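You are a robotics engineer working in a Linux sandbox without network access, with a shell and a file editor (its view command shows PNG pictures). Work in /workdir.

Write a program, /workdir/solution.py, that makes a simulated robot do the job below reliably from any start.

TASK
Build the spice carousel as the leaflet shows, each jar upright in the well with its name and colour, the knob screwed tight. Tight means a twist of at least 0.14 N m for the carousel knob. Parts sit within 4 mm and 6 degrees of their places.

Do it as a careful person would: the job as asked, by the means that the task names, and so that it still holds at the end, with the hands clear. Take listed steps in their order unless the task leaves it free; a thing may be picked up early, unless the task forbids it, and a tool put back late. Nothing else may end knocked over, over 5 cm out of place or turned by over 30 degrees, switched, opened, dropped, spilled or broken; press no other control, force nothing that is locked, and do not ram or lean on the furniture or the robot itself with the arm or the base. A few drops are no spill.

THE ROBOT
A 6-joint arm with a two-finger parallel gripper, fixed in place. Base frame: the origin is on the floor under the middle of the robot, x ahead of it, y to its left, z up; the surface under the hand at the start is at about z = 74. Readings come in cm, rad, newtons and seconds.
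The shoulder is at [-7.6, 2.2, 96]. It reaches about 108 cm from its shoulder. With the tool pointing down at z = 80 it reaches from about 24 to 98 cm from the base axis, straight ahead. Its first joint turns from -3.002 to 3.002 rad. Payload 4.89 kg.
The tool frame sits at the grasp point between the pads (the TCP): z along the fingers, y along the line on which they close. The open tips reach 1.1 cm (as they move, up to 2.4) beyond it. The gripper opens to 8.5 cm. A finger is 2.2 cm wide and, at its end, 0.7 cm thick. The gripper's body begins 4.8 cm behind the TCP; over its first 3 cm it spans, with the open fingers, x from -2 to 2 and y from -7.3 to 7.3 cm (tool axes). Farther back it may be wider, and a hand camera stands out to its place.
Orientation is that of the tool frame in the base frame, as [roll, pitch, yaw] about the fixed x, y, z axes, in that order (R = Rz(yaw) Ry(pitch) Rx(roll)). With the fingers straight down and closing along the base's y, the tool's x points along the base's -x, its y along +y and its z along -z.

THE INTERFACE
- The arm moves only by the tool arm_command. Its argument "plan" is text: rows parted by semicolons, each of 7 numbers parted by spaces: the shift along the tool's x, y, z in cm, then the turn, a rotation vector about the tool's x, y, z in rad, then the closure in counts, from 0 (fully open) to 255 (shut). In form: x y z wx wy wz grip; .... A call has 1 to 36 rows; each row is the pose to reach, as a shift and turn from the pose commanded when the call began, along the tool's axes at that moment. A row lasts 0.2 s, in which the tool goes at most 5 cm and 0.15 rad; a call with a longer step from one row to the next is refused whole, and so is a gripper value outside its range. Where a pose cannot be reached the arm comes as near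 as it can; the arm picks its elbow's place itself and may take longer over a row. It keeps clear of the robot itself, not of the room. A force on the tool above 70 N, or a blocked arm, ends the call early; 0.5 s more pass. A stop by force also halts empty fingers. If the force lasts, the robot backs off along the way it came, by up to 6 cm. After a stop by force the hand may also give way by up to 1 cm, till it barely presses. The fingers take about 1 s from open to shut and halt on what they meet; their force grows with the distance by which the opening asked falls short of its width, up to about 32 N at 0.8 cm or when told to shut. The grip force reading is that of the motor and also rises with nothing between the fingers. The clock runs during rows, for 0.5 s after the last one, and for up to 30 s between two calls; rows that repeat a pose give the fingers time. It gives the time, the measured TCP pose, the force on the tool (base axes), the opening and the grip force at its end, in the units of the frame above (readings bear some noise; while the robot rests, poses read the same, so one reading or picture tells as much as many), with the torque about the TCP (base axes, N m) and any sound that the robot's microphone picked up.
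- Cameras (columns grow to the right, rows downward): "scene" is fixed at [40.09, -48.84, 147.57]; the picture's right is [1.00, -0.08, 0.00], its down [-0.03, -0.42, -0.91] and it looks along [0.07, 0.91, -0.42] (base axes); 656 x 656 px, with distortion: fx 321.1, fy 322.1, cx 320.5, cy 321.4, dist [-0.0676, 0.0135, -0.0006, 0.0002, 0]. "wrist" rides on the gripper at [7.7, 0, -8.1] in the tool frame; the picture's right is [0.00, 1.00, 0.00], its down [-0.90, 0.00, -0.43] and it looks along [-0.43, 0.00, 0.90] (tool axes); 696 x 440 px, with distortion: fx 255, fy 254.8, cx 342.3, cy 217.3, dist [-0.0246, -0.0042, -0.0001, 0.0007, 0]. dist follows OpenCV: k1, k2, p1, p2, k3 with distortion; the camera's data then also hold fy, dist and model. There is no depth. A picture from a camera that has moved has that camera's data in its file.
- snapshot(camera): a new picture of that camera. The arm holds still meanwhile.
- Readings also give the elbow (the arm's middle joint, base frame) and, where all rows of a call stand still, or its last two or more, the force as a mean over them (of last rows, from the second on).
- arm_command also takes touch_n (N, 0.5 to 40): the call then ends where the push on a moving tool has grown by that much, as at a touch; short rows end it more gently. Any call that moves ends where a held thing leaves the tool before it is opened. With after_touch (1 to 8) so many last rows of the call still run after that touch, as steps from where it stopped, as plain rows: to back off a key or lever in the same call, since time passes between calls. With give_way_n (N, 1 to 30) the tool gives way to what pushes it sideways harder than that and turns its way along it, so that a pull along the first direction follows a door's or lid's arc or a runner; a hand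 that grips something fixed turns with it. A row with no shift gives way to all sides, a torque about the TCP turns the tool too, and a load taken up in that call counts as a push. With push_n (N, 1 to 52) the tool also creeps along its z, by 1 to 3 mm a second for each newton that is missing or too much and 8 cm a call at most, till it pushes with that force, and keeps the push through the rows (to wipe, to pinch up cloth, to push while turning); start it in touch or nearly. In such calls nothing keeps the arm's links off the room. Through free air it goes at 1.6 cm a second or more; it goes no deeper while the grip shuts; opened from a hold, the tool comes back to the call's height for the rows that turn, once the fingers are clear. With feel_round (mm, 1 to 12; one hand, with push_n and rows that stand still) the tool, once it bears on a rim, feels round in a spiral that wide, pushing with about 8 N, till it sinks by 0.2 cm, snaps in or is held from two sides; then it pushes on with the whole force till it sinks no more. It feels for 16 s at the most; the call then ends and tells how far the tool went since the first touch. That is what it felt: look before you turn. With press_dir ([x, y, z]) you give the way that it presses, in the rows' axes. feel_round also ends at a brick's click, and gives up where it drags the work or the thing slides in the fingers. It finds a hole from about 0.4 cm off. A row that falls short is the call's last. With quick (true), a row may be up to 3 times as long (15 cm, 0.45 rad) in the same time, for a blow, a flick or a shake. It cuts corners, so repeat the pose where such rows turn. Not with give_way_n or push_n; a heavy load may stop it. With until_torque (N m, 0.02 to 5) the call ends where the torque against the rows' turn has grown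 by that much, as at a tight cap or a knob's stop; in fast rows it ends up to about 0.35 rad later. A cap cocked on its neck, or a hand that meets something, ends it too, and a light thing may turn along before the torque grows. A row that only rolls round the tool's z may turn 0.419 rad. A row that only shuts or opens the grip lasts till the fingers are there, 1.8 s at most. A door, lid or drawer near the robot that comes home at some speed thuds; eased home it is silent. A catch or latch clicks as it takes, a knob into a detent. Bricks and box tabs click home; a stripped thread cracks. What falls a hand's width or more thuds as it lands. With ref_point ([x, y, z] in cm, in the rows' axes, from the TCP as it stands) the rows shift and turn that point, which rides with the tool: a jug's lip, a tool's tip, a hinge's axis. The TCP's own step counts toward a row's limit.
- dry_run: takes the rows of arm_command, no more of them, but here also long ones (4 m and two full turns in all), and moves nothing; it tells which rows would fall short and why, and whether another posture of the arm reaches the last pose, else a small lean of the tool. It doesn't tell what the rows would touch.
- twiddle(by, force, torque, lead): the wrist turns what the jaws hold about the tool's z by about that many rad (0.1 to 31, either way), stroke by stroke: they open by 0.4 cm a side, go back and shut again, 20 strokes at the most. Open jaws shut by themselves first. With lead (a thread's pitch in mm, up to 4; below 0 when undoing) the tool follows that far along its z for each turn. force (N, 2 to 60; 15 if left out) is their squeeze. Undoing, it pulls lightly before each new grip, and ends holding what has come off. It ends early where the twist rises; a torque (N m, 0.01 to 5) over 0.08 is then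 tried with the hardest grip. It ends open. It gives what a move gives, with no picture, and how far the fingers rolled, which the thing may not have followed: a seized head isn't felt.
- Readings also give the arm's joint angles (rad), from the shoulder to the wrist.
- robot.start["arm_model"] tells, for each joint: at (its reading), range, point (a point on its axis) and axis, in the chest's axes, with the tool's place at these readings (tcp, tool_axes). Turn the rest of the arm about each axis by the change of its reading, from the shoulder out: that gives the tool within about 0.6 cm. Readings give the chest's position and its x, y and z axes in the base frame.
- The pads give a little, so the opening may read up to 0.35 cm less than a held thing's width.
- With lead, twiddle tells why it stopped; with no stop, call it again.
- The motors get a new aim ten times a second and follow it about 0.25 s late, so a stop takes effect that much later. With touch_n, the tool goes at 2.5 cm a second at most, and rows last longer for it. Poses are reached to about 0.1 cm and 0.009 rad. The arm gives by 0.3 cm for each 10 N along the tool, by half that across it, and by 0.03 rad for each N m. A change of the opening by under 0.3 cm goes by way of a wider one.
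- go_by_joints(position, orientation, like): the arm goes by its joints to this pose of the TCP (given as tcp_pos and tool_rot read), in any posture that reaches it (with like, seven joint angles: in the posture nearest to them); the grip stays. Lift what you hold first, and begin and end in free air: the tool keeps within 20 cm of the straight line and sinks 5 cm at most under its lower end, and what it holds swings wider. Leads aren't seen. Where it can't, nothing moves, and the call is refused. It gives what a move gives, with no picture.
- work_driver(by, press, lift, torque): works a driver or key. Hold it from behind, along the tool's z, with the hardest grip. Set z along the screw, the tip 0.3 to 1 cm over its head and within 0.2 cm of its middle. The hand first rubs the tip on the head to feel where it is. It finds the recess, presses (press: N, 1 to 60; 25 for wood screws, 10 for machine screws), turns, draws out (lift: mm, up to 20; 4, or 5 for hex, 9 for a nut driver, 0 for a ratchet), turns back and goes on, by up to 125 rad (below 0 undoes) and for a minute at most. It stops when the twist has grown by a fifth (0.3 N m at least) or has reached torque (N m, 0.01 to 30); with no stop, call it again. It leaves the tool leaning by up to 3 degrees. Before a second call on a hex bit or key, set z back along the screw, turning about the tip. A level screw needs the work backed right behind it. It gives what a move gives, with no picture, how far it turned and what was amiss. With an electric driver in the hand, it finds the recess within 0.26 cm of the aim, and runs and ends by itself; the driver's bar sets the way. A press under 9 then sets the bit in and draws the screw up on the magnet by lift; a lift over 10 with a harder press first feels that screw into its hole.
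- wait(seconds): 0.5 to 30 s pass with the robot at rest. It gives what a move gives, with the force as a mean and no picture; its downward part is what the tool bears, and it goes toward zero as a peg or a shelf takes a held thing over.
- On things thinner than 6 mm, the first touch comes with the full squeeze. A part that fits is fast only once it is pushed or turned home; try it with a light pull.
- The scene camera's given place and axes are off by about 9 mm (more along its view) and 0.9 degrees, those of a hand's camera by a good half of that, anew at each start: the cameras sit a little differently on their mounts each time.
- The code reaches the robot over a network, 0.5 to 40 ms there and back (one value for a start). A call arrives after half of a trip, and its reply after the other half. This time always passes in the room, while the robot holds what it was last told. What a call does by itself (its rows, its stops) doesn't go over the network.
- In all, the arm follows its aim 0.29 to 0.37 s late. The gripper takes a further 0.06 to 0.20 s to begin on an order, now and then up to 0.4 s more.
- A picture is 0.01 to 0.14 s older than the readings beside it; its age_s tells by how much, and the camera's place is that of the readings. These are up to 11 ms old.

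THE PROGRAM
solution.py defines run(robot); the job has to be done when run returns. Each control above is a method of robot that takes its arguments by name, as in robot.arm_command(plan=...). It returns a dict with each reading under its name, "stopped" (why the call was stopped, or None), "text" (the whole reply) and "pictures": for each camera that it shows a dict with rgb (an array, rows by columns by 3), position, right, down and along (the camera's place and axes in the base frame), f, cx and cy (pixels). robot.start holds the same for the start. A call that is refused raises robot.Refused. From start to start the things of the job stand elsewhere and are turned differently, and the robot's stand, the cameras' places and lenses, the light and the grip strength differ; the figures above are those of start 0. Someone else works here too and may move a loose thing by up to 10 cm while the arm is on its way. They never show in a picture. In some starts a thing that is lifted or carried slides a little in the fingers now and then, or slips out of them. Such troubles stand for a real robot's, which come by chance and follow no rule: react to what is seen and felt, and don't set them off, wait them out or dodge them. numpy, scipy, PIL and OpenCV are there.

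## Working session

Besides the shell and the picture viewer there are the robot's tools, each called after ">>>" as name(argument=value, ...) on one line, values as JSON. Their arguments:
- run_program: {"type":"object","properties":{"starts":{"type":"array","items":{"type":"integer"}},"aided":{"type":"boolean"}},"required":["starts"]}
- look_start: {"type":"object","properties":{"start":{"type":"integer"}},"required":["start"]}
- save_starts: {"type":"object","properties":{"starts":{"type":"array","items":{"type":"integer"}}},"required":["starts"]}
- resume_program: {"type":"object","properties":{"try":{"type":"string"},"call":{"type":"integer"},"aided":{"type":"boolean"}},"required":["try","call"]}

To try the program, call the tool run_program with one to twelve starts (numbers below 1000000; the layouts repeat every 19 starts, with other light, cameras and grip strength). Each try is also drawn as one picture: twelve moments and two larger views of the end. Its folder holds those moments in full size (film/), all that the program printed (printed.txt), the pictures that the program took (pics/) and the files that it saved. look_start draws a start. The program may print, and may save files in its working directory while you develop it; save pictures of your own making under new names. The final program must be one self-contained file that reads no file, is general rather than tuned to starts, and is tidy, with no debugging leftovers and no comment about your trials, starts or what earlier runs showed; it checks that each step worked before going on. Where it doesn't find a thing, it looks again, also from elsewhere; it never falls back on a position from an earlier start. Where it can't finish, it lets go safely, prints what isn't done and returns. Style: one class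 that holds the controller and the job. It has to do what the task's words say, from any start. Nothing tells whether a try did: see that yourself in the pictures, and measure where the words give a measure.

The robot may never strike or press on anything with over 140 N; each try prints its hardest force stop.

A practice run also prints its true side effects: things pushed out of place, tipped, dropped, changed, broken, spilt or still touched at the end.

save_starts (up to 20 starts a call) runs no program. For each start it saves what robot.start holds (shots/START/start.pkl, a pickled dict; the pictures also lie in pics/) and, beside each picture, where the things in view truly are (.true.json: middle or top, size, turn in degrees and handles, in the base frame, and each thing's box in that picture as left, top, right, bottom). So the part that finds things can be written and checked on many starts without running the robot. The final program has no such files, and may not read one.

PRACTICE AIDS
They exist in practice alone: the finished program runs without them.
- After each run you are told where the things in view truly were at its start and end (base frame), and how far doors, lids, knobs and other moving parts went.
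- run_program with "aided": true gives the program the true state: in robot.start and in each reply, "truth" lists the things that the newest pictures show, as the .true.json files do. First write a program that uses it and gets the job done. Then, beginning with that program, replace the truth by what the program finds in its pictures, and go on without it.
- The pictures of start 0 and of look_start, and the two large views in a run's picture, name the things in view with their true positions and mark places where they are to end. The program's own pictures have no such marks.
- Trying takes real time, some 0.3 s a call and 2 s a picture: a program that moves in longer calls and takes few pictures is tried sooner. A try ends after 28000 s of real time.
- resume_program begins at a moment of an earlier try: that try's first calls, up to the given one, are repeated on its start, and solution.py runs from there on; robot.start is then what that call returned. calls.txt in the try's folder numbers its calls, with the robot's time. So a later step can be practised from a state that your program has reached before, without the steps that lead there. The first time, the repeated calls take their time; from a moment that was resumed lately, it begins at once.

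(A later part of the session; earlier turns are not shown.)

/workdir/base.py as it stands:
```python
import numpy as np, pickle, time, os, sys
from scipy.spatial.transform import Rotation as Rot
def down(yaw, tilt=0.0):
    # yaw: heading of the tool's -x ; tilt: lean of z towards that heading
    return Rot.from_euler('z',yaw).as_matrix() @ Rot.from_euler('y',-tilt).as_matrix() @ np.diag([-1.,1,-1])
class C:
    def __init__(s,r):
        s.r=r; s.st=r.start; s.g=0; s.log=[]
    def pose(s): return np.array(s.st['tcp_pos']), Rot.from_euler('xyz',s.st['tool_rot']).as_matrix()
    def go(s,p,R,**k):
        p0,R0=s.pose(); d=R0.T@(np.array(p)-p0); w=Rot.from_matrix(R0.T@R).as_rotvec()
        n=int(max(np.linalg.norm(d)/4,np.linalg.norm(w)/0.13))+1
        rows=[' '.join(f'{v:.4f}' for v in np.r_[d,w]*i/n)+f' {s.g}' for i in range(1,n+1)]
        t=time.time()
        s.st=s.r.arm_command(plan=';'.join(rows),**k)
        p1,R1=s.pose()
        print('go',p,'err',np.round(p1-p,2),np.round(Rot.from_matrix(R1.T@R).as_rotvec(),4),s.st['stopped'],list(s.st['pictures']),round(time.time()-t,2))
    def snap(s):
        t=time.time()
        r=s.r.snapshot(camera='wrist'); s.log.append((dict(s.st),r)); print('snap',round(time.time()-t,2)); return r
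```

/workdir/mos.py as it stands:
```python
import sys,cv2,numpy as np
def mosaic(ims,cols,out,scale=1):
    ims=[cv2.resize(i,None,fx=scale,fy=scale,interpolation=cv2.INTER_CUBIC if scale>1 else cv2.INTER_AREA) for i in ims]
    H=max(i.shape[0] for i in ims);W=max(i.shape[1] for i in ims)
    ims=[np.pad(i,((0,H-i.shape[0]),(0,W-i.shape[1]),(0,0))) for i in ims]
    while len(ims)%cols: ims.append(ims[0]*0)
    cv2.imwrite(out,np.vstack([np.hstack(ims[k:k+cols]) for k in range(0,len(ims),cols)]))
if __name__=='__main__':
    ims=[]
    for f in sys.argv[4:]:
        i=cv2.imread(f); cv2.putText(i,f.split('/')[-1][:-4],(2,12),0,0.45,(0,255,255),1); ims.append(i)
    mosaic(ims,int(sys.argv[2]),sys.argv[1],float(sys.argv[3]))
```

>>> run_program(starts=[1])

```text
start 1: the program ran to its end; ended at 38 s after 39 calls; force stops 0; side effects: none; picture: runs/004_start1/film.png
truly, at the start (base frame, cm): carousel foot middle [46.1, 51.5, 85.3], turned -1.0 degrees; brass bearing middle [60.1, 39.7, 76.0], turned -86.0 degrees; spacer tube middle [39.8, 40.5, 78.8], turned -35.0 degrees; thyme jar middle [49.7, 63.5, 78.9], turned -132.0 degrees; sage jar middle [76.1, 29.8, 78.9], turned -152.0 degrees; mint jar middle [74.7, 44.9, 78.9], turned -8.0 degrees; rosemary jar middle [60.7, 33.2, 78.9], turned -101.0 degrees; garlic jar middle [85.4, 68.0, 76.0], turned 91.0 degrees; pepper jar middle [39.1, 62.5, 78.9], turned -108.0 degrees; walnut tier middle [22.5, 39.5, 77.4], turned -1.0 degrees; paprika jar middle [68.0, 38.6, 78.9], turned -22.0 degrees; cumin jar middle [59.0, 67.4, 78.9], turned 18.0 degrees; turmeric jar middle [67.6, 53.3, 78.9], turned -104.0 degrees; cloves jar middle [59.9, 48.6, 78.9], turned -173.0 degrees;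 sumac jar middle [68.0, 30.8, 78.9], turned -147.0 degrees; juniper jar middle [73.4, 61.4, 78.9], turned -78.0 degrees
truly, at the end (base frame, cm): carousel foot middle [46.1, 51.5, 85.3], turned -1.0 degrees; brass bearing middle [60.1, 39.7, 76.0], turned -86.0 degrees; thyme jar middle [49.7, 63.5, 78.9], turned -132.0 degrees; sage jar middle [76.1, 29.8, 78.9], turned -152.0 degrees; mint jar middle [74.7, 44.9, 78.9], turned -8.0 degrees; rosemary jar middle [60.7, 33.2, 78.9], turned -101.0 degrees; garlic jar middle [85.4, 68.0, 76.0], turned 91.0 degrees; walnut tier middle [22.5, 39.5, 77.4], turned -1.0 degrees; paprika jar middle [68.0, 38.6, 78.9], turned -22.0 degrees; cumin jar middle [59.0, 67.4, 78.9], turned 18.0 degrees; turmeric jar middle [67.6, 53.3, 78.9], turned -104.0 degrees; cloves jar middle [59.9, 48.6, 78.9], turned -173.0 degrees; sumac jar middle [68.0, 30.8, 78.9], turned -147.0 degrees; juniper jar middle [73.4, 61.4, 78.9], turned -78.0 degrees; bamboo tier middle [22.6, 58.9, 77.4], turned -1.0 degrees; carousel knob middle [52.8, 40.0, 78.6], turned 2.0 degrees
go [40, 35, 108] err [-0.01  0.03 -0.01] [-0.0036  0.002   0.0028] None [] 1.11
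go [40, 45, 112] err [ 0.02 -0.03 -0.05] [-0.0046 -0.001  -0.0026] None [] 1.09
snap 0.92
go [40, 58, 112] err [-0.05 -0.06  0.03] [-0.0032 -0.0036  0.002 ] None [] 0.97
8.51 [0.497, 0.529, 0.0, 1.937, 4.03, 0.494, 1.562]
go [40, 50, 112] err [0.13 0.23 0.03] [-0.0002  0.0016 -0.003 ] None [] 0.44
8.51 [0.333, 0.449, 0.0, 2.089, 4.105, 0.337, 1.573]
go [40, 50, 112] err [-0.08 -0.08 -0.1 ] [-0.0022  0.0016 -0.003 ] None [] 0.45
go [40, 50, 112] err [-0.08  0.02  0.11] [0.0068 0.0026 0.005 ] None [] 0.28
3.99 [0.332, 0.45, 0.0, 2.089, 4.135, 0.332, 1.587]
go [47, 58, 112] err [ 0.11 -0.05 -0.1 ] [-0.0032 -0.0086 -0.003 ] None [] 0.41
3.99 [0.431, 0.621, 0.0, 1.766, 3.951, 0.422, 1.567]
go [35, 61, 112] err [-0.06  0.05  0.01] [-0.0002  0.0016 -0.004 ] None [] 0.51
3.99 [0.616, 0.513, 0.0, 1.97, 4.053, 0.618, 1.573]
go [40, 53, 115] err [-0.04 -0.06  0.  ] [-0.0038  0.0059  0.0033] None [] 1.03
go [40, 53, 115] err [ 0.05 -0.02  0.  ] [-0.0008 -0.0027  0.0027] None [] 0.29
8.54 [0.396, 0.412, 0.0, 2.026, 4.0, 0.398, -0.009]
snap 0.51
go [40, 53, 115] err [0.04 0.05 0.  ] [-0.0008 -0.0027  0.0026] None [] 0.47
go [40, 53, 115] err [-0.06  0.06  0.  ] [-0.0016 -0.0028 -0.0062] None [] 0.29
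6.26 [0.4, 0.412, 0.0, 2.026, 4.0, 0.401, 0.0]
snap 0.51
go [40, 53, 115] err [-0.04 -0.07  0.04] [0.0042 0.0062 0.0029] None [] 0.48
go [40, 53, 115] err [ 0.04  0.04 -0.05] [ 0.0032 -0.0025  0.0029] None [] 0.3
4.06 [0.396, 0.415, 0.0, 2.021, 4.0, 0.393, -0.01]
snap 0.48
go [40, 53, 115] err [-0.08 -0.06  0.05] [-0.0056 -0.0034 -0.007 ] None [] 0.47
go [40, 53, 115] err [ 0.05  0.04 -0.06] [0.0032 0.0061 0.003 ] None [] 0.29
2.49 [0.396, 0.422, 0.0, 2.016, 4.025, 0.393, 0.01]
snap 0.47
go [40, 53, 115] err [-0.03  0.03 -0.03] [ 0.0032 -0.0027  0.0026] None [] 0.53
go [40, 53, 115] err [ 0.03 -0.07  0.03] [-0.0058 -0.0028  0.0025] None [] 0.35
0.0 [0.396, 0.41, 0.0, 2.028, 4.0, 0.401, -0.01]
snap 0.47
go [40, 60, 110] err [-0.09  0.09  0.03] [ 0.0072  0.005  -0.0046] None [] 0.53
0.0 [0.538, 0.599, 0.0, 1.892, 4.072, 0.531, 0.012]
go [40, 58, 110] err [-0.02 -0.06  0.01] [0.0018 0.0056 0.    ] None [] 1.27
go [40, 58, 106] err [ 0.04 -0.07  0.67] [0.0027 0.0287 0.3262] None [] 1.3
0.0 [0.497, 0.618, 0.0, 1.965, 4.093, 0.497, 3.061]
```

>>> save_starts(starts=[19,20,23,24,30,1005])

```text
shots/19: start.pkl, pics/000_scene.true.json, pics/000_wrist.true.json
shots/20: start.pkl, pics/000_scene.true.json, pics/000_wrist.true.json
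shots/23: start.pkl, pics/000_scene.true.json, pics/000_wrist.true.json
shots/24: start.pkl, pics/000_scene.true.json, pics/000_wrist.true.json
shots/30: start.pkl, pics/000_scene.true.json, pics/000_wrist.true.json
shots/1005: start.pkl, pics/000_scene.true.json, pics/000_wrist.true.json
```

```bash
cd /workdir; P=runs/004_start1/pics; ls $P/*.png | xargs -n1 basename | tr '\n' ' '; F=($P/*scene.png); python3 mos.py pics/a.png 3 1 ${F[1]} ${F[3]} ${F[4]} ${F[6]} ${F[8]} ${F[10]}; W=($P/*wrist.png); python3 mos.py pics/b.png 3 0.6 ${W[@]:1}
python3 - <<'E'
import pickle,json
for s in (0,19,1,20,4,23,5,24,11,30,17,1005):
    d=pickle.load(open(f'shots/{s}/start.pkl','rb'))
    T={}
    for c in ('scene','wrist'):
        for t in json.load(open(f'shots/{s}/pics/000_{c}.true.json'))['things']: T[t['name']]=t
    p=d['pictures'];w=p['wrist']
    print(s,d['tcp_pos'],p['scene']['position'],p['scene']['f'],w['f'],w['cx'],w['cy'],w['dist'],[(n[:4],t['centre'],t['yaw']) for n,t in T.items() if t.get('tilt') or 'foot' in n])
E
```

```text
000_scene.png 000_wrist.png 004_wrist.png 006_scene.png 008_scene.png 011_scene.png 013_scene.png 015_scene.png 018_scene.png 019_wrist.png 022_scene.png 023_wrist.png 026_scene.png 027_wrist.png 030_scene.png 031_wrist.png 034_scene.png 035_wrist.png 037_scene.png 041_scene.png 0 [0.38, 49.18, 103.36] [ 40.09 -48.84 147.57] 321.1 255.0 342.3 217.3 [-0.0246 -0.0042 -0.0001  0.0007  0.    ] [('caro', [41.0, 57.0, 85.3], 0.0)]
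19 [6.49, 55.67, 110.69] [ 22.34 -49.02 147.37] 320.3 255.0 342.3 217.3 [-0.0246 -0.0042 -0.0001  0.0007  0.    ] [('caro', [41.0, 57.0, 85.3], 0.0)]
1 [42.59, 35.37, 101.91] [ 40.03  49.97 130.83] 274.4 255.0 342.3 217.3 [-0.0246 -0.0042 -0.0001  0.0007  0.    ] [('caro', [46.1, 51.5, 85.3], -1.0), ('garl', [85.4, 68.0, 76.0], 91.0)]
20 [22.14, 55.35, 108.31] [ 22.42 -48.87 131.67] 306.2 255.0 342.3 217.3 [-0.0246 -0.0042 -0.0001  0.0007  0.    ] [('caro', [46.1, 51.5, 85.3], -1.0), ('garl', [85.4, 68.0, 76.0], 91.0)]
4 [39.0, -19.14, 108.84] [ 22.63  49.31 147.23] 349.9 255.0 342.3 217.3 [-0.0246 -0.0042 -0.0001  0.0007  0.    ] [('caro', [80.9, 37.2, 85.3], 141.0), ('clov', [109.2, 13.2, 77.3], -152.0)]
23 [56.29, -3.03, 106.02] [  5.7  -63.97 131.85] 351.1 255.0 342.3 217.3 [-0.0246 -0.0042 -0.0001  0.0007  0.    ] [('caro', [80.9, 37.2, 85.3], 141.0), ('clov', [109.2, 13.2, 77.3], -152.0)]
5 [44.65, 27.65, 102.82] [  5.77  49.97 131.09] 328.4 255.0 342.3 217.3 [-0.0246 -0.0042 -0.0001  0.0007  0.    ] [('caro', [46.0, 52.0, 85.3], 0.0), ('garl', [82.5, 57.2, 77.2], -84.0), ('cumi', [84.1, 68.5, 76.0], 98.0)]
24 [1.65, 54.57, 103.45] [ 39.61  64.54 146.98] 248.1 255.0 342.3 217.3 [-0.0246 -0.0042 -0.0001  0.0007  0.    ] [('caro', [46.0, 52.0, 85.3], 0.0), ('garl', [82.5, 57.2, 77.2], -84.0), ('cumi', [84.1, 68.5, 76.0], 98.0)]
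11 [59.83, -23.06, 103.27] [ 40.24 -49.79 146.82] 356.2 255.0 342.3 217.3 [-0.0246 -0.0042 -0.0001  0.0007  0.    ] [('caro', [69.5, -35.1, 85.3], 180.0), ('thym', [41.0, -74.9, 76.0], -10.0), ('cumi', [80.8, -68.6, 76.0], -179.0), ('juni', [72.0, -68.0, 77.3], 0.0)]
30 [18.48, -49.32, 102.48] [ 22.33 -64.47 130.94] 280.8 255.0 342.3 217.3 [-0.0246 -0.0042 -0.0001  0.0007  0.    ] [('caro', [69.5, -35.1, 85.3], 180.0), ('thym', [40.9, -74.9, 76.0], -10.0), ('cumi', [80.8, -68.6, 76.0], -179.0), ('juni', [72.0, -68.0, 77.3], 0.0)]
17 [42.05, -25.91, 109.66] [  5.7  -49.5  147.16] 374.1 255.0 342.3 217.3 [-0.0246 -0.0042 -0.0001  0.0007  0.    ] [('caro', [60.6, -20.4, 85.3], 145.0), ('mint', [86.5, -60.5, 76.0], 150.0)]
1005 [53.13, -21.04, 106.63] [ 40.45  64.13 147.29] 301.2 255.0 342.3 217.3 [-0.0246 -0.0042 -0.0001  0.0007  0.    ] [('caro', [60.6, -20.4, 85.3], 145.0), ('mint', [86.5, -60.5, 76.0], 150.0)]
```

View /workdir/pics/a.png

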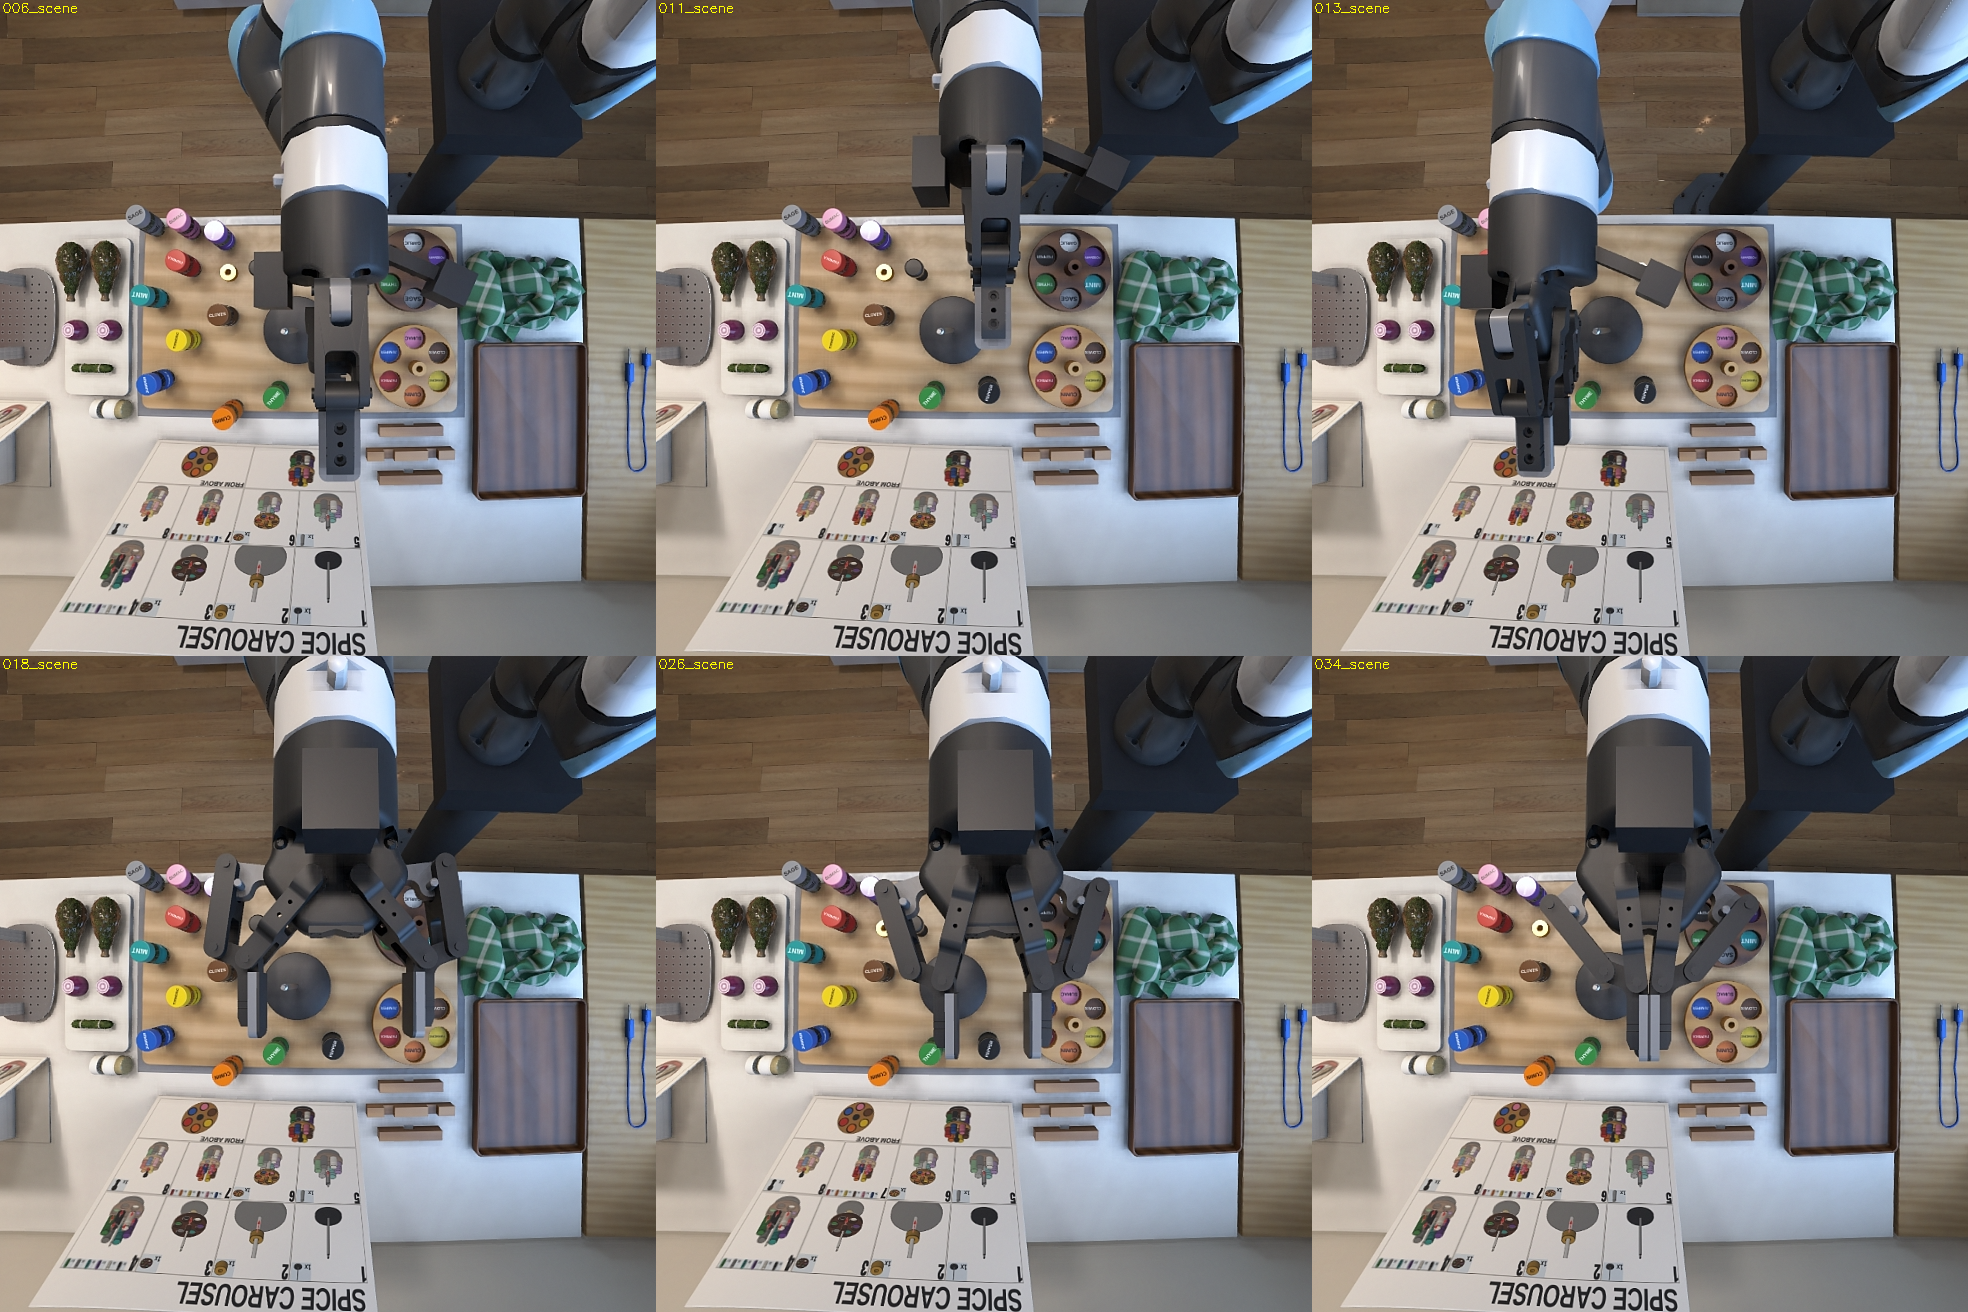

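View /workdir/pics/b.png

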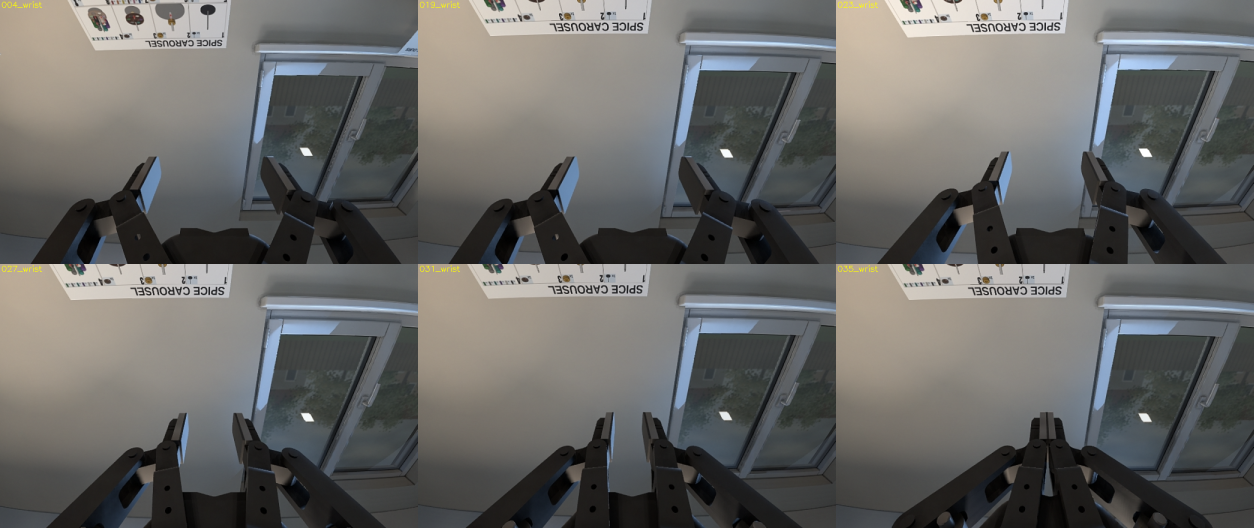

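```bash
cd /workdir; cat > hand.py <<'E'
import pickle,numpy as np,cv2
from scipy.spatial.transform import Rotation as Rot
from mos import mosaic
L=pickle.load(open('runs/004_start1/log.pkl','rb'))
L=[(s,r['pictures']['scene']) for s,r in L if 'scene' in r['pictures']]
def proj(c,P):
    R=np.array([c['right'],c['down'],c['along']]);q=(P-c['position'])@R.T
    x=q[...,0]/q[...,2];y=q[...,1]/q[...,2];k=c['dist'];r=x*x+y*y;d=1+k[0]*r+k[1]*r*r
    return (c['f']*x*d+c['cx']).astype('f4'),(c['fy']*y*d+c['cy']).astype('f4')
out=[]
for i,ax in ((0,0),(5,1),(7,1)):
    s,c=L[i];R=Rot.from_euler('xyz',s['tool_rot']).as_matrix()
    k=30
    a,z=np.meshgrid(np.arange(-9,11,1/k),np.arange(-22,4,1/k))
    P=np.array(s['tcp_pos'])+a[...,None]*R[:,ax]+z[...,None]*R[:,2]
    im=cv2.remap(c['rgb'][...,::-1],*proj(c,P),cv2.INTER_CUBIC)
    im=(255*(im/255)**.6).astype('u1')
    for g in range(-8,11,2): cv2.line(im,((g+9)*k,0),((g+9)*k,999),(0,200,0),1);cv2.putText(im,str(g),((g+9)*k,12),0,.45,(0,0,255))
    for g in range(-22,4,2): cv2.line(im,(0,(g+22)*k),(999,(g+22)*k),(0,200,0),1);cv2.putText(im,str(g),(0,(g+22)*k),0,.45,(0,0,255))
    out.append(im)
mosaic(out,3,'pics/a.png')
E
python3 hand.py
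cat > ba0.py <<'E'
import pickle,numpy as np,cv2,itertools,time
from scipy.spatial.transform import Rotation as Rot
from scipy.optimize import least_squares
L=pickle.load(open('runs/003_start0/log.pkl','rb'))
L=[(s,r['pictures']['wrist']) for s,r in L]
np.set_printoptions(precision=4,suppress=True,linewidth=150)
for s,c in L[:8]:
    R=Rot.from_euler('xyz',s['tool_rot']).as_matrix()
    print(R.T@(c['position']-s['tcp_pos']),R.T@c['right'],R.T@c['along'])
sift=cv2.SIFT_create(contrastThreshold=0.02,enable_precise_upscale=True)
F=[]
for s,c in L:
    m=np.zeros((440,696),'u1');m[:255]=255
    k,d=sift.detectAndCompute(cv2.cvtColor(c['rgb'],cv2.COLOR_RGB2GRAY),m)
    F.append((np.array([x.pt for x in k]),d))
def rays(i,uv,x):
    c=L[i][1];K=np.array([[c['f']+x[6],0,c['cx']+x[7]],[0,c['fy']+x[6],c['cy']+x[8]],[0,0,1]])
    n=cv2.undistortPoints(uv[:,None],K,c['dist']+[x[9],0,0,0,0])[:,0]
    R=Rot.from_matrix(np.array([c['right'],c['down'],c['along']]).T).as_matrix()
    d=np.c_[n,np.ones(len(n))]@(R@Rot.from_rotvec(x[3:6]).as_matrix()).T
    return c['position']+R@x[:3],d/np.linalg.norm(d,axis=1)[:,None]
def res(M,x):
    o=[]
    for i,j,a,b in M:
        p,d=rays(i,a,x);q,e=rays(j,b,x);t=q-p
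        n1=np.cross(t,d);n2=np.cross(t,e)
        o.append(255*(n1*e).sum(1)/np.sqrt((n1**2).sum(1)+(n2**2).sum(1)))
    return o
M=[]
for i,j in itertools.combinations(range(len(L)),2):
    mm=[a for a,b in cv2.BFMatcher().knnMatch(F[i][1],F[j][1],k=2) if a.distance<0.7*b.distance]
    if len(mm)<8: continue
    a=F[i][0][[m.queryIdx for m in mm]];b=F[j][0][[m.trainIdx for m in mm]]
    ok=abs(res([(i,j,a,b)],np.zeros(10))[0])<10
    if ok.sum()>8:M.append((i,j,a[ok],b[ok]))
for n in (6,10):
    f=lambda x:np.concatenate(res(M,np.r_[x,np.zeros(10-n)]))
    r=least_squares(f,np.zeros(n),loss='soft_l1',f_scale=.5,x_scale='jac');r=least_squares(f,r.x,loss='cauchy',f_scale=.3,x_scale='jac')
    print(r.x,len(r.fun),np.median(abs(f(np.zeros(n)))),np.median(abs(r.fun)),np.sqrt(np.diag(np.linalg.inv(r.jac.T@r.jac)))*.25)
    print([(m[0],m[1],len(e),round(float(np.median(e)),2)) for m,e in zip(M,res(M,np.r_[r.x,np.zeros(10-n)])) if len(e)>40])
E
python3 ba0.py
```

```text
[ 7.6363  0.0336 -8.1548] [-0.0015  1.     -0.0006] [-0.43   -0.0001  0.9028]
[ 7.6427 -0.0073 -8.117 ] [-0.0014  1.      0.0016] [-0.4313 -0.002   0.9023]
[ 7.6895 -0.0815 -8.1435] [-0.0009  1.     -0.0004] [-0.4309 -0.0001  0.9024]
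[ 7.6584  0.0053 -8.1047] [-0.0017  1.      0.0024] [-0.4307 -0.0029  0.9024]
[ 7.6591 -0.0453 -8.1369] [-0.0018  1.     -0.0008] [-0.4299  0.0001  0.9029]
[ 7.6546 -0.0069 -8.1772] [-0.0018  1.      0.0004] [-0.4299 -0.0011  0.9028]
[ 7.6506 -0.0319 -8.1319] [-0.0007  1.     -0.0006] [-0.4298  0.0003  0.9029]
[ 7.6438 -0.0336 -8.1352] [-0.0012  1.      0.0007] [-0.4301 -0.0011  0.9028]
[ 0.2176  0.0606  0.2787  0.0106 -0.004  -0.0106] 1509 0.7919322403420276 0.2134652029651362 [0.0132 0.0157 0.017  0.0003 0.0003 0.0002]
[(0, 9, 61, -0.1), (1, 2, 143, 0.16), (1, 3, 130, -0.11), (2, 3, 181, 0.02), (2, 14, 41, 0.16), (4, 5, 153, 0.01), (4, 7, 46, 0.06), (4, 13, 54, 0.04), (5, 13, 78, 0.02), (7, 8, 52, -0.08), (9, 10, 66, 0.22)]
[ 0.2068  0.0855  0.2128  0.0087 -0.0028 -0.0102  0.3929  0.3086  0.7232  0.0003] 1509 0.7919322403420276 0.20839264248608624 [0.0187 0.0187 0.0329 0.0011 0.0007 0.0002 0.2201 0.2737 0.2934 0.0003]
[(0, 9, 61, -0.12), (1, 2, 143, 0.14), (1, 3, 130, -0.08), (2, 3, 181, 0.05), (2, 14, 41, 0.16), (4, 5, 153, 0.01), (4, 7, 46, -0.01), (4, 13, 54, -0.0), (5, 13, 78, -0.03), (7, 8, 52, -0.1), (9, 10, 66, 0.2)]
```

View /workdir/pics/a.png

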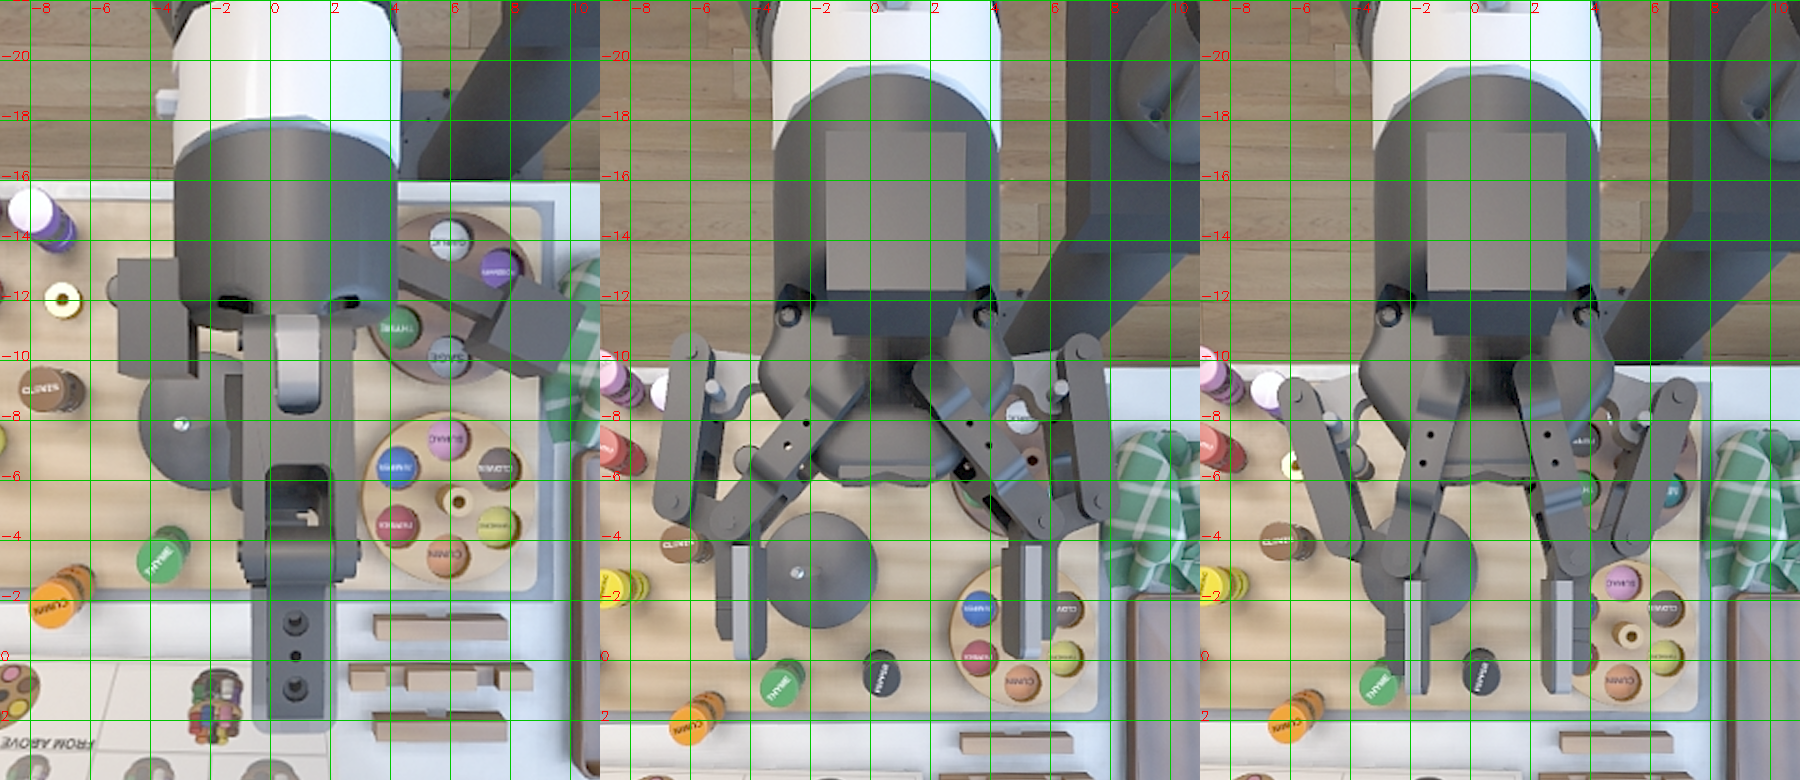

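```bash
cd /workdir; cp base.py solution.py; cat >> solution.py <<'E'

def run(robot):
    c=C(robot)
    np.set_printoptions(precision=3,suppress=True)
    c.go([40,35,112],down(np.pi/2))
    c.go([40,50,112],down(np.pi/2),touch_n=5); c.snap()
    p0,R0=c.pose(); acc=np.zeros(3)
    for d in [(0,0,0),(0,0,0),(0,0,1),(0,0,1),(0,0,1),(.05,0,0),(.05,0,0),(.05,0,0),(.05,0,0),(-.05,0,0),(-.05,0,0),(-.05,0,0),(-.05,0,0),(0,.1,0),(0,.1,0),(0,-.1,0),(0,-.1,0),(0,0,1),(0,0,1),(0,0,-1),(0,0,-1)]:
        c.st=robot.arm_command(plan='%f %f %f 0 0 0 0'%d); acc+=d
        p,R=c.pose(); print(d,R0.T@(p-p0)-acc,Rot.from_matrix(R0.T@R).as_rotvec(),c.st['contact_force'],c.st['moment'])
    print(robot.dry_run(plan='-40 0 0 0 0 0 0;-50 0 0 0 0 0 0'))
    print(robot.dry_run(plan='-1 0 0 0 0 0 0'))
    import builtins
    pr=builtins.print; builtins.print=lambda *a:None
    for p,y,t in [((30,40,105),0,0),((45,35,105),1.57,0),((60,45,105),3,0),((60,45,105),1.5,0),((55,45,105),0,0),((50,45,105),-1.3,0),
      ((48,25,105),1.57,0),((52.8,33,88),1.57,0),((52.8,31,84),1.57,.5),((52,34,82),1.4,.6),((49,36,82),.5,.55),((47,30,86),1.57,.3),((39.8,33,83),1.57,.55),((39.8,39,87),1.57,0),((34,35,83),.8,.5),
      ((22.5,28,83),1.57,.5),((22.5,36,85),1.57,0),((22.5,44,87),1.57,0),((27,40,87),0,0),((31,44,86),3.2,.2),((22.5,50,86),1.57,.3),((22.5,62,87),1.57,0),((27,58,87),0,0),
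      ((34,51,86),0,.3),((36,51.5,92),0,.7),((40,51.5,97),0,.7),((44,51.5,100),0,0),((46,49,100),1.57,0),((46,44,99),1.57,.7),((46,44,90),1.57,.2),((53,41,87),1.57,0),((56,40,87),0,0),((63,40,87),0,0),((68,40,87),0,0),((70,46,87),.7,0),((60,44,87),1.57,0),((60,44,105),1.57,0)]:
        c.go(p,down(y,t)); c.snap()
    builtins.print=pr
    pickle.dump(c.log,open('log.pkl','wb'))
E
```

```text
(no output)
```

>>> run_program(starts=[1], aided=true)

```text
start 1: the program ran to its end; ended at 108 s after 100 calls; force stops 0; side effects: none; picture: runs/006_start1/film.png
truly, at the start (base frame, cm): carousel foot middle [46.1, 51.5, 85.3], turned -1.0 degrees; brass bearing middle [60.1, 39.7, 76.0], turned -86.0 degrees; spacer tube middle [39.8, 40.5, 78.8], turned -35.0 degrees; thyme jar middle [49.7, 63.5, 78.9], turned -132.0 degrees; sage jar middle [76.1, 29.8, 78.9], turned -152.0 degrees; mint jar middle [74.7, 44.9, 78.9], turned -8.0 degrees; rosemary jar middle [60.7, 33.2, 78.9], turned -101.0 degrees; garlic jar middle [85.4, 68.0, 76.0], turned 91.0 degrees; pepper jar middle [39.1, 62.5, 78.9], turned -108.0 degrees; walnut tier middle [22.5, 39.5, 77.4], turned -1.0 degrees; paprika jar middle [68.0, 38.6, 78.9], turned -22.0 degrees; cumin jar middle [59.0, 67.4, 78.9], turned 18.0 degrees; turmeric jar middle [67.6, 53.3, 78.9], turned -104.0 degrees; cloves jar middle [59.9, 48.6, 78.9], turned -173.0 degrees; sumac jar middle [68.0, 30.8, 78.9], turned -147.0 degrees; juniper jar middle [73.4, 61.4, 78.9], turned -78.0 degrees
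truly, at the end (base frame, cm): carousel foot middle [46.1, 51.5, 85.3], turned -1.0 degrees; brass bearing middle [60.1, 39.7, 76.0], turned -86.0 degrees; spacer tube middle [39.8, 40.5, 78.8], turned -35.0 degrees; thyme jar middle [49.7, 63.5, 78.9], turned -132.0 degrees; sage jar middle [76.1, 29.8, 78.9], turned -152.0 degrees; mint jar middle [74.7, 44.9, 78.9], turned -8.0 degrees; rosemary jar middle [60.7, 33.2, 78.9], turned -101.0 degrees; garlic jar middle [85.4, 68.0, 76.0], turned 91.0 degrees; pepper jar middle [39.1, 62.5, 78.9], turned -108.0 degrees; walnut tier middle [22.5, 39.5, 77.4], turned -1.0 degrees; paprika jar middle [68.0, 38.6, 78.9], turned -22.0 degrees; cumin jar middle [59.0, 67.4, 78.9], turned 18.0 degrees; turmeric jar middle [67.6, 53.3, 78.9], turned -104.0 degrees; cloves jar middle [59.9, 48.6, 78.9], turned -173.0 degrees; sumac jar middle [68.0, 30.8, 78.9], turned -147.0 degrees; juniper jar middle [73.4, 61.4, 78.9], turned -78.0 degrees
jar', 'centre': [68.0, 30.8, 78.9], 'size': [4.0, 4.0, 7.2], 'yaw': -147.0, 'tilt': 0, 'foot_top_z': [75.3, 82.5]}, {'name': 'juniper jar', 'centre': [73.4, 61.4, 78.9], 'size': [4.0, 4.0, 7.2], 'yaw': -78.0, 'tilt': 0, 'foot_top_z': [75.3, 82.5]}], 'pictures': {}}
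{'stopped': None, 'text': 'every row is in reach', 'every row is in reach': '', 'truth': [{'name': 'carousel foot', 'centre': [46.1, 51.5, 85.3], 'size': [13.6, 13.6, 20.0], 'yaw': -1.0, 'tilt': 0, 'foot_top_z': [75.3, 95.3]}, {'name': 'brass bearing', 'centre': [60.1, 39.7, 76.0], 'size': [3.4, 3.2, 1.4], 'yaw': -86.0, 'tilt': 0, 'foot_top_z': [75.3, 76.7]}, {'name': 'spacer tube', 'centre': [39.8, 40.5, 78.8], 'size': [2.5, 2.4, 7.0], 'yaw': -35.0, 'tilt': 0, 'foot_top_z': [75.3, 82.3]}, {'name': 'thyme jar', 'centre': [49.7, 63.5, 78.9], 'size': [4.0, 4.0, 7.2], 'yaw': -132.0, 'tilt': 0, 'foot_top_z': [75.3, 82.5]}, {'name': 'sage jar', 'centre': [76.1, 29.8, 78.9], 'size': [4.0, 4.0, 7.2], 'yaw': -152.0, 'tilt': 0, 'foot_top_z': [75.3, 82.5]}, {'name': 'mint jar', 'centre': [74.7, 44.9, 78.9], 'size': [4.0, 4.0, 7.2], 'yaw': -8.0, 'tilt': 0, 'foot_top_z': [75.3, 82.5]}, {'name': 'rosemary jar', 'centre': [60.7, 33.2, 78.9], 'size': [4.0, 4.0, 7.2], 'yaw': -101.0, 'tilt': 0, 'foot_top_z': [75.3, 82.5]}, {'name': 'garlic jar', 'centre': [85.4, 68.0, 76.0], 'size': [4.0, 4.0, 7.2], 'yaw': 91.0, 'tilt': 90, 'foot_top_z': [73.6, 78.4]}, {'name': 'pepper jar', 'centre': [39.1, 62.5, 78.9], 'size': [4.0, 4.0, 7.2], 'yaw': -108.0, 'tilt': 0, 'foot_top_z': [75.3, 82.5]}, {'name': 'walnut tier', 'centre': [22.5, 39.5, 77.4], 'size': [16.8, 16.8, 4.2], 'yaw': -1.0, 'tilt': 0, 'foot_top_z': [75.3, 79.5]}, {'name': 'paprika jar', 'centre': [68.0, 38.6, 78.9], 'size': [4.0, 4.0, 7.2], 'yaw': -22.0, 'tilt': 0, 'foot_top_z': [75.3, 82.5]}, {'name': 'cumin jar', 'centre': [59.0, 67.4, 78.9], 'size': [4.0, 4.0, 7.2], 'yaw': 18.0, 'tilt': 0, 'foot_top_z': [75.3, 82.5]}, {'name': 'turmeric jar', 'centre': [67.6, 53.3, 78.9], 'size': [4.0, 4.0, 7.2], 'yaw': -104.0, 'tilt': 0, 'foot_top_z':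 [75.3, 82.5]}, {'name': 'cloves jar', 'centre': [59.9, 48.6, 78.9], 'size': [4.0, 4.0, 7.2], 'yaw': -173.0, 'tilt': 0, 'foot_top_z': [75.3, 82.5]}, {'name': 'sumac jar', 'centre': [68.0, 30.8, 78.9], 'size': [4.0, 4.0, 7.2], 'yaw': -147.0, 'tilt': 0, 'foot_top_z': [75.3, 82.5]}, {'name': 'juniper jar', 'centre': [73.4, 61.4, 78.9], 'size': [4.0, 4.0, 7.2], 'yaw': -78.0, 'tilt': 0, 'foot_top_z': [75.3, 82.5]}], 'pictures': {}}
```

```bash
cd /workdir; cut -c1-330 runs/006_start1/printed.txt; python3 - <<'E'
import pickle,cv2,numpy as np
from mos import mosaic
L=pickle.load(open('runs/006_start1/log.pkl','rb'))
I=[r['pictures']['wrist']['rgb'][:300,:,::-1] for s,r in L]
mosaic([I[i] for i in (9,10,13,16,26,35)],2,'pics/a.png',1.4)
E
```

```text
go [40, 35, 112] err [0.04 0.03 0.06] [ 0.004 -0.     0.003] None [] 1.1
go [40, 50, 112] err [-0.06  0.01 -0.06] [ 0.002 -0.     0.002] None [] 2.05
snap 1.06
(0, 0, 0) [ 0.01 -0.01 -0.  ] [-0.    -0.     0.002] [0.4, 0.1, 0.5] [-0.02, 0.02, -0.03]
(0, 0, 0) [ 0.01 -0.01 -0.  ] [-0.    -0.     0.002] [0.1, -0.4, -0.1] [0.0, 0.03, 0.01]
(0, 0, 1) [ 0.    -0.022  0.05 ] [-0.    -0.     0.002] [-0.7, -0.4, 0.1] [-0.01, 0.03, -0.03]
(0, 0, 1) [-0.01  -0.023 -0.02 ] [-0.    -0.     0.002] [0.0, -0.8, 0.6] [0.0, 0.02, -0.02]
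(0, 0, 1) [-0.01  -0.115 -0.01 ] [-0.    -0.     0.002] [-0.3, -0.5, -1.0] [0.01, 0.04, 0.02]
(0.05, 0, 0) [ 0.04  -0.135 -0.02 ] [0. 0. 0.] [0.0, -0.4, -0.5] [-0.02, -0.02, -0.01]
(0.05, 0, 0) [-0.01  -0.125 -0.01 ] [0. 0. 0.] [-0.2, 0.4, -0.2] [0.0, -0.01, 0.0]
(0.05, 0, 0) [ 0.05  -0.134 -0.02 ] [-0.    -0.     0.002] [0.5, -0.3, 0.3] [0.01, 0.0, 0.0]
(0.05, 0, 0) [ 0.    -0.124 -0.01 ] [-0.    -0.     0.002] [0.0, -0.1, 0.7] [-0.01, -0.01, 0.0]
(-0.05, 0, 0) [ 0.05  -0.124 -0.01 ] [-0.    -0.     0.002] [-0.7, 0.2, 0.4] [-0.02, -0.02, 0.02]
(-0.05, 0, 0) [ 0.1   -0.124 -0.01 ] [-0.    -0.     0.002] [0.6, 0.0, -0.1] [0.01, 0.0, 0.02]
(-0.05, 0, 0) [ 0.02  -0.025 -0.   ] [0. 0. 0.] [1.6, 0.5, 0.4] [0.0, -0.03, 0.01]
(-0.05, 0, 0) [ 0.08  -0.025 -0.   ] [-0.    -0.     0.002] [0.0, 0.4, 0.1] [0.01, -0.01, 0.02]
(0, 0.1, 0) [ 0.08  -0.125 -0.   ] [-0.    -0.     0.002] [0.0, -0.7, -0.1] [0.02, 0.02, 0.03]
(0, 0.1, 0) [-0.    -0.055 -0.02 ] [-0.    -0.     0.002] [0.7, 0.0, 0.5] [0.0, 0.02, 0.03]
(0, -0.1, 0) [ 0.09  -0.055 -0.02 ] [-0.    -0.     0.002] [-0.1, -0.5, -1.1] [0.0, 0.01, -0.04]
(0, -0.1, 0) [ 0.09  -0.065  0.01 ] [-0.    -0.     0.002] [0.1, 0.6, 0.2] [0.0, -0.02, 0.03]
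(0, 0, 1) [ 0.09  -0.046  0.02 ] [-0.    -0.     0.002] [0.6, 0.0, 0.6] [-0.01, 0.0, 0.03]
(0, 0, 1) [ 0.08  -0.068  0.1  ] [-0.    -0.     0.002] [0.2, -0.2, -0.7] [0.01, -0.04, -0.01]
(0, 0, -1) [ 0.08  -0.076  0.01 ] [-0.    -0.     0.002] [-0.1, 0.0, 0.7] [-0.02, 0.02, 0.03]
(0, 0, -1) [ 0.09  -0.065  0.03 ] [ 0.001 -0.     0.002] [0.2, 0.1, -0.9] [0.0, 0.02, -0.03]
{'stopped': None, 'text': 'would fall short: row 1, 2 (row 1: joint 3 at its end (1 is at the shoulder); short by 13.2 cm and 0.0 rad; no clear posture reaches the last pose from here)', 'would fall short': 'row 1, 2 (row 1: joint 3 at its end (1 is at the shoulder); short by 13.2 cm and 0.0 rad; no clear posture reaches the las
{'stopped': None, 'text': 'every row is in reach', 'every row is in reach': '', 'truth': [{'name': 'carousel foot', 'centre': [46.1, 51.5, 85.3], 'size': [13.6, 13.6, 20.0], 'yaw': -1.0, 'tilt': 0, 'foot_top_z': [75.3, 95.3]}, {'name': 'brass bearing', 'centre': [60.1, 39.7, 76.0], 'size': [3.4, 3.2, 1.4], 'yaw': -86.0, 'tilt': 
```

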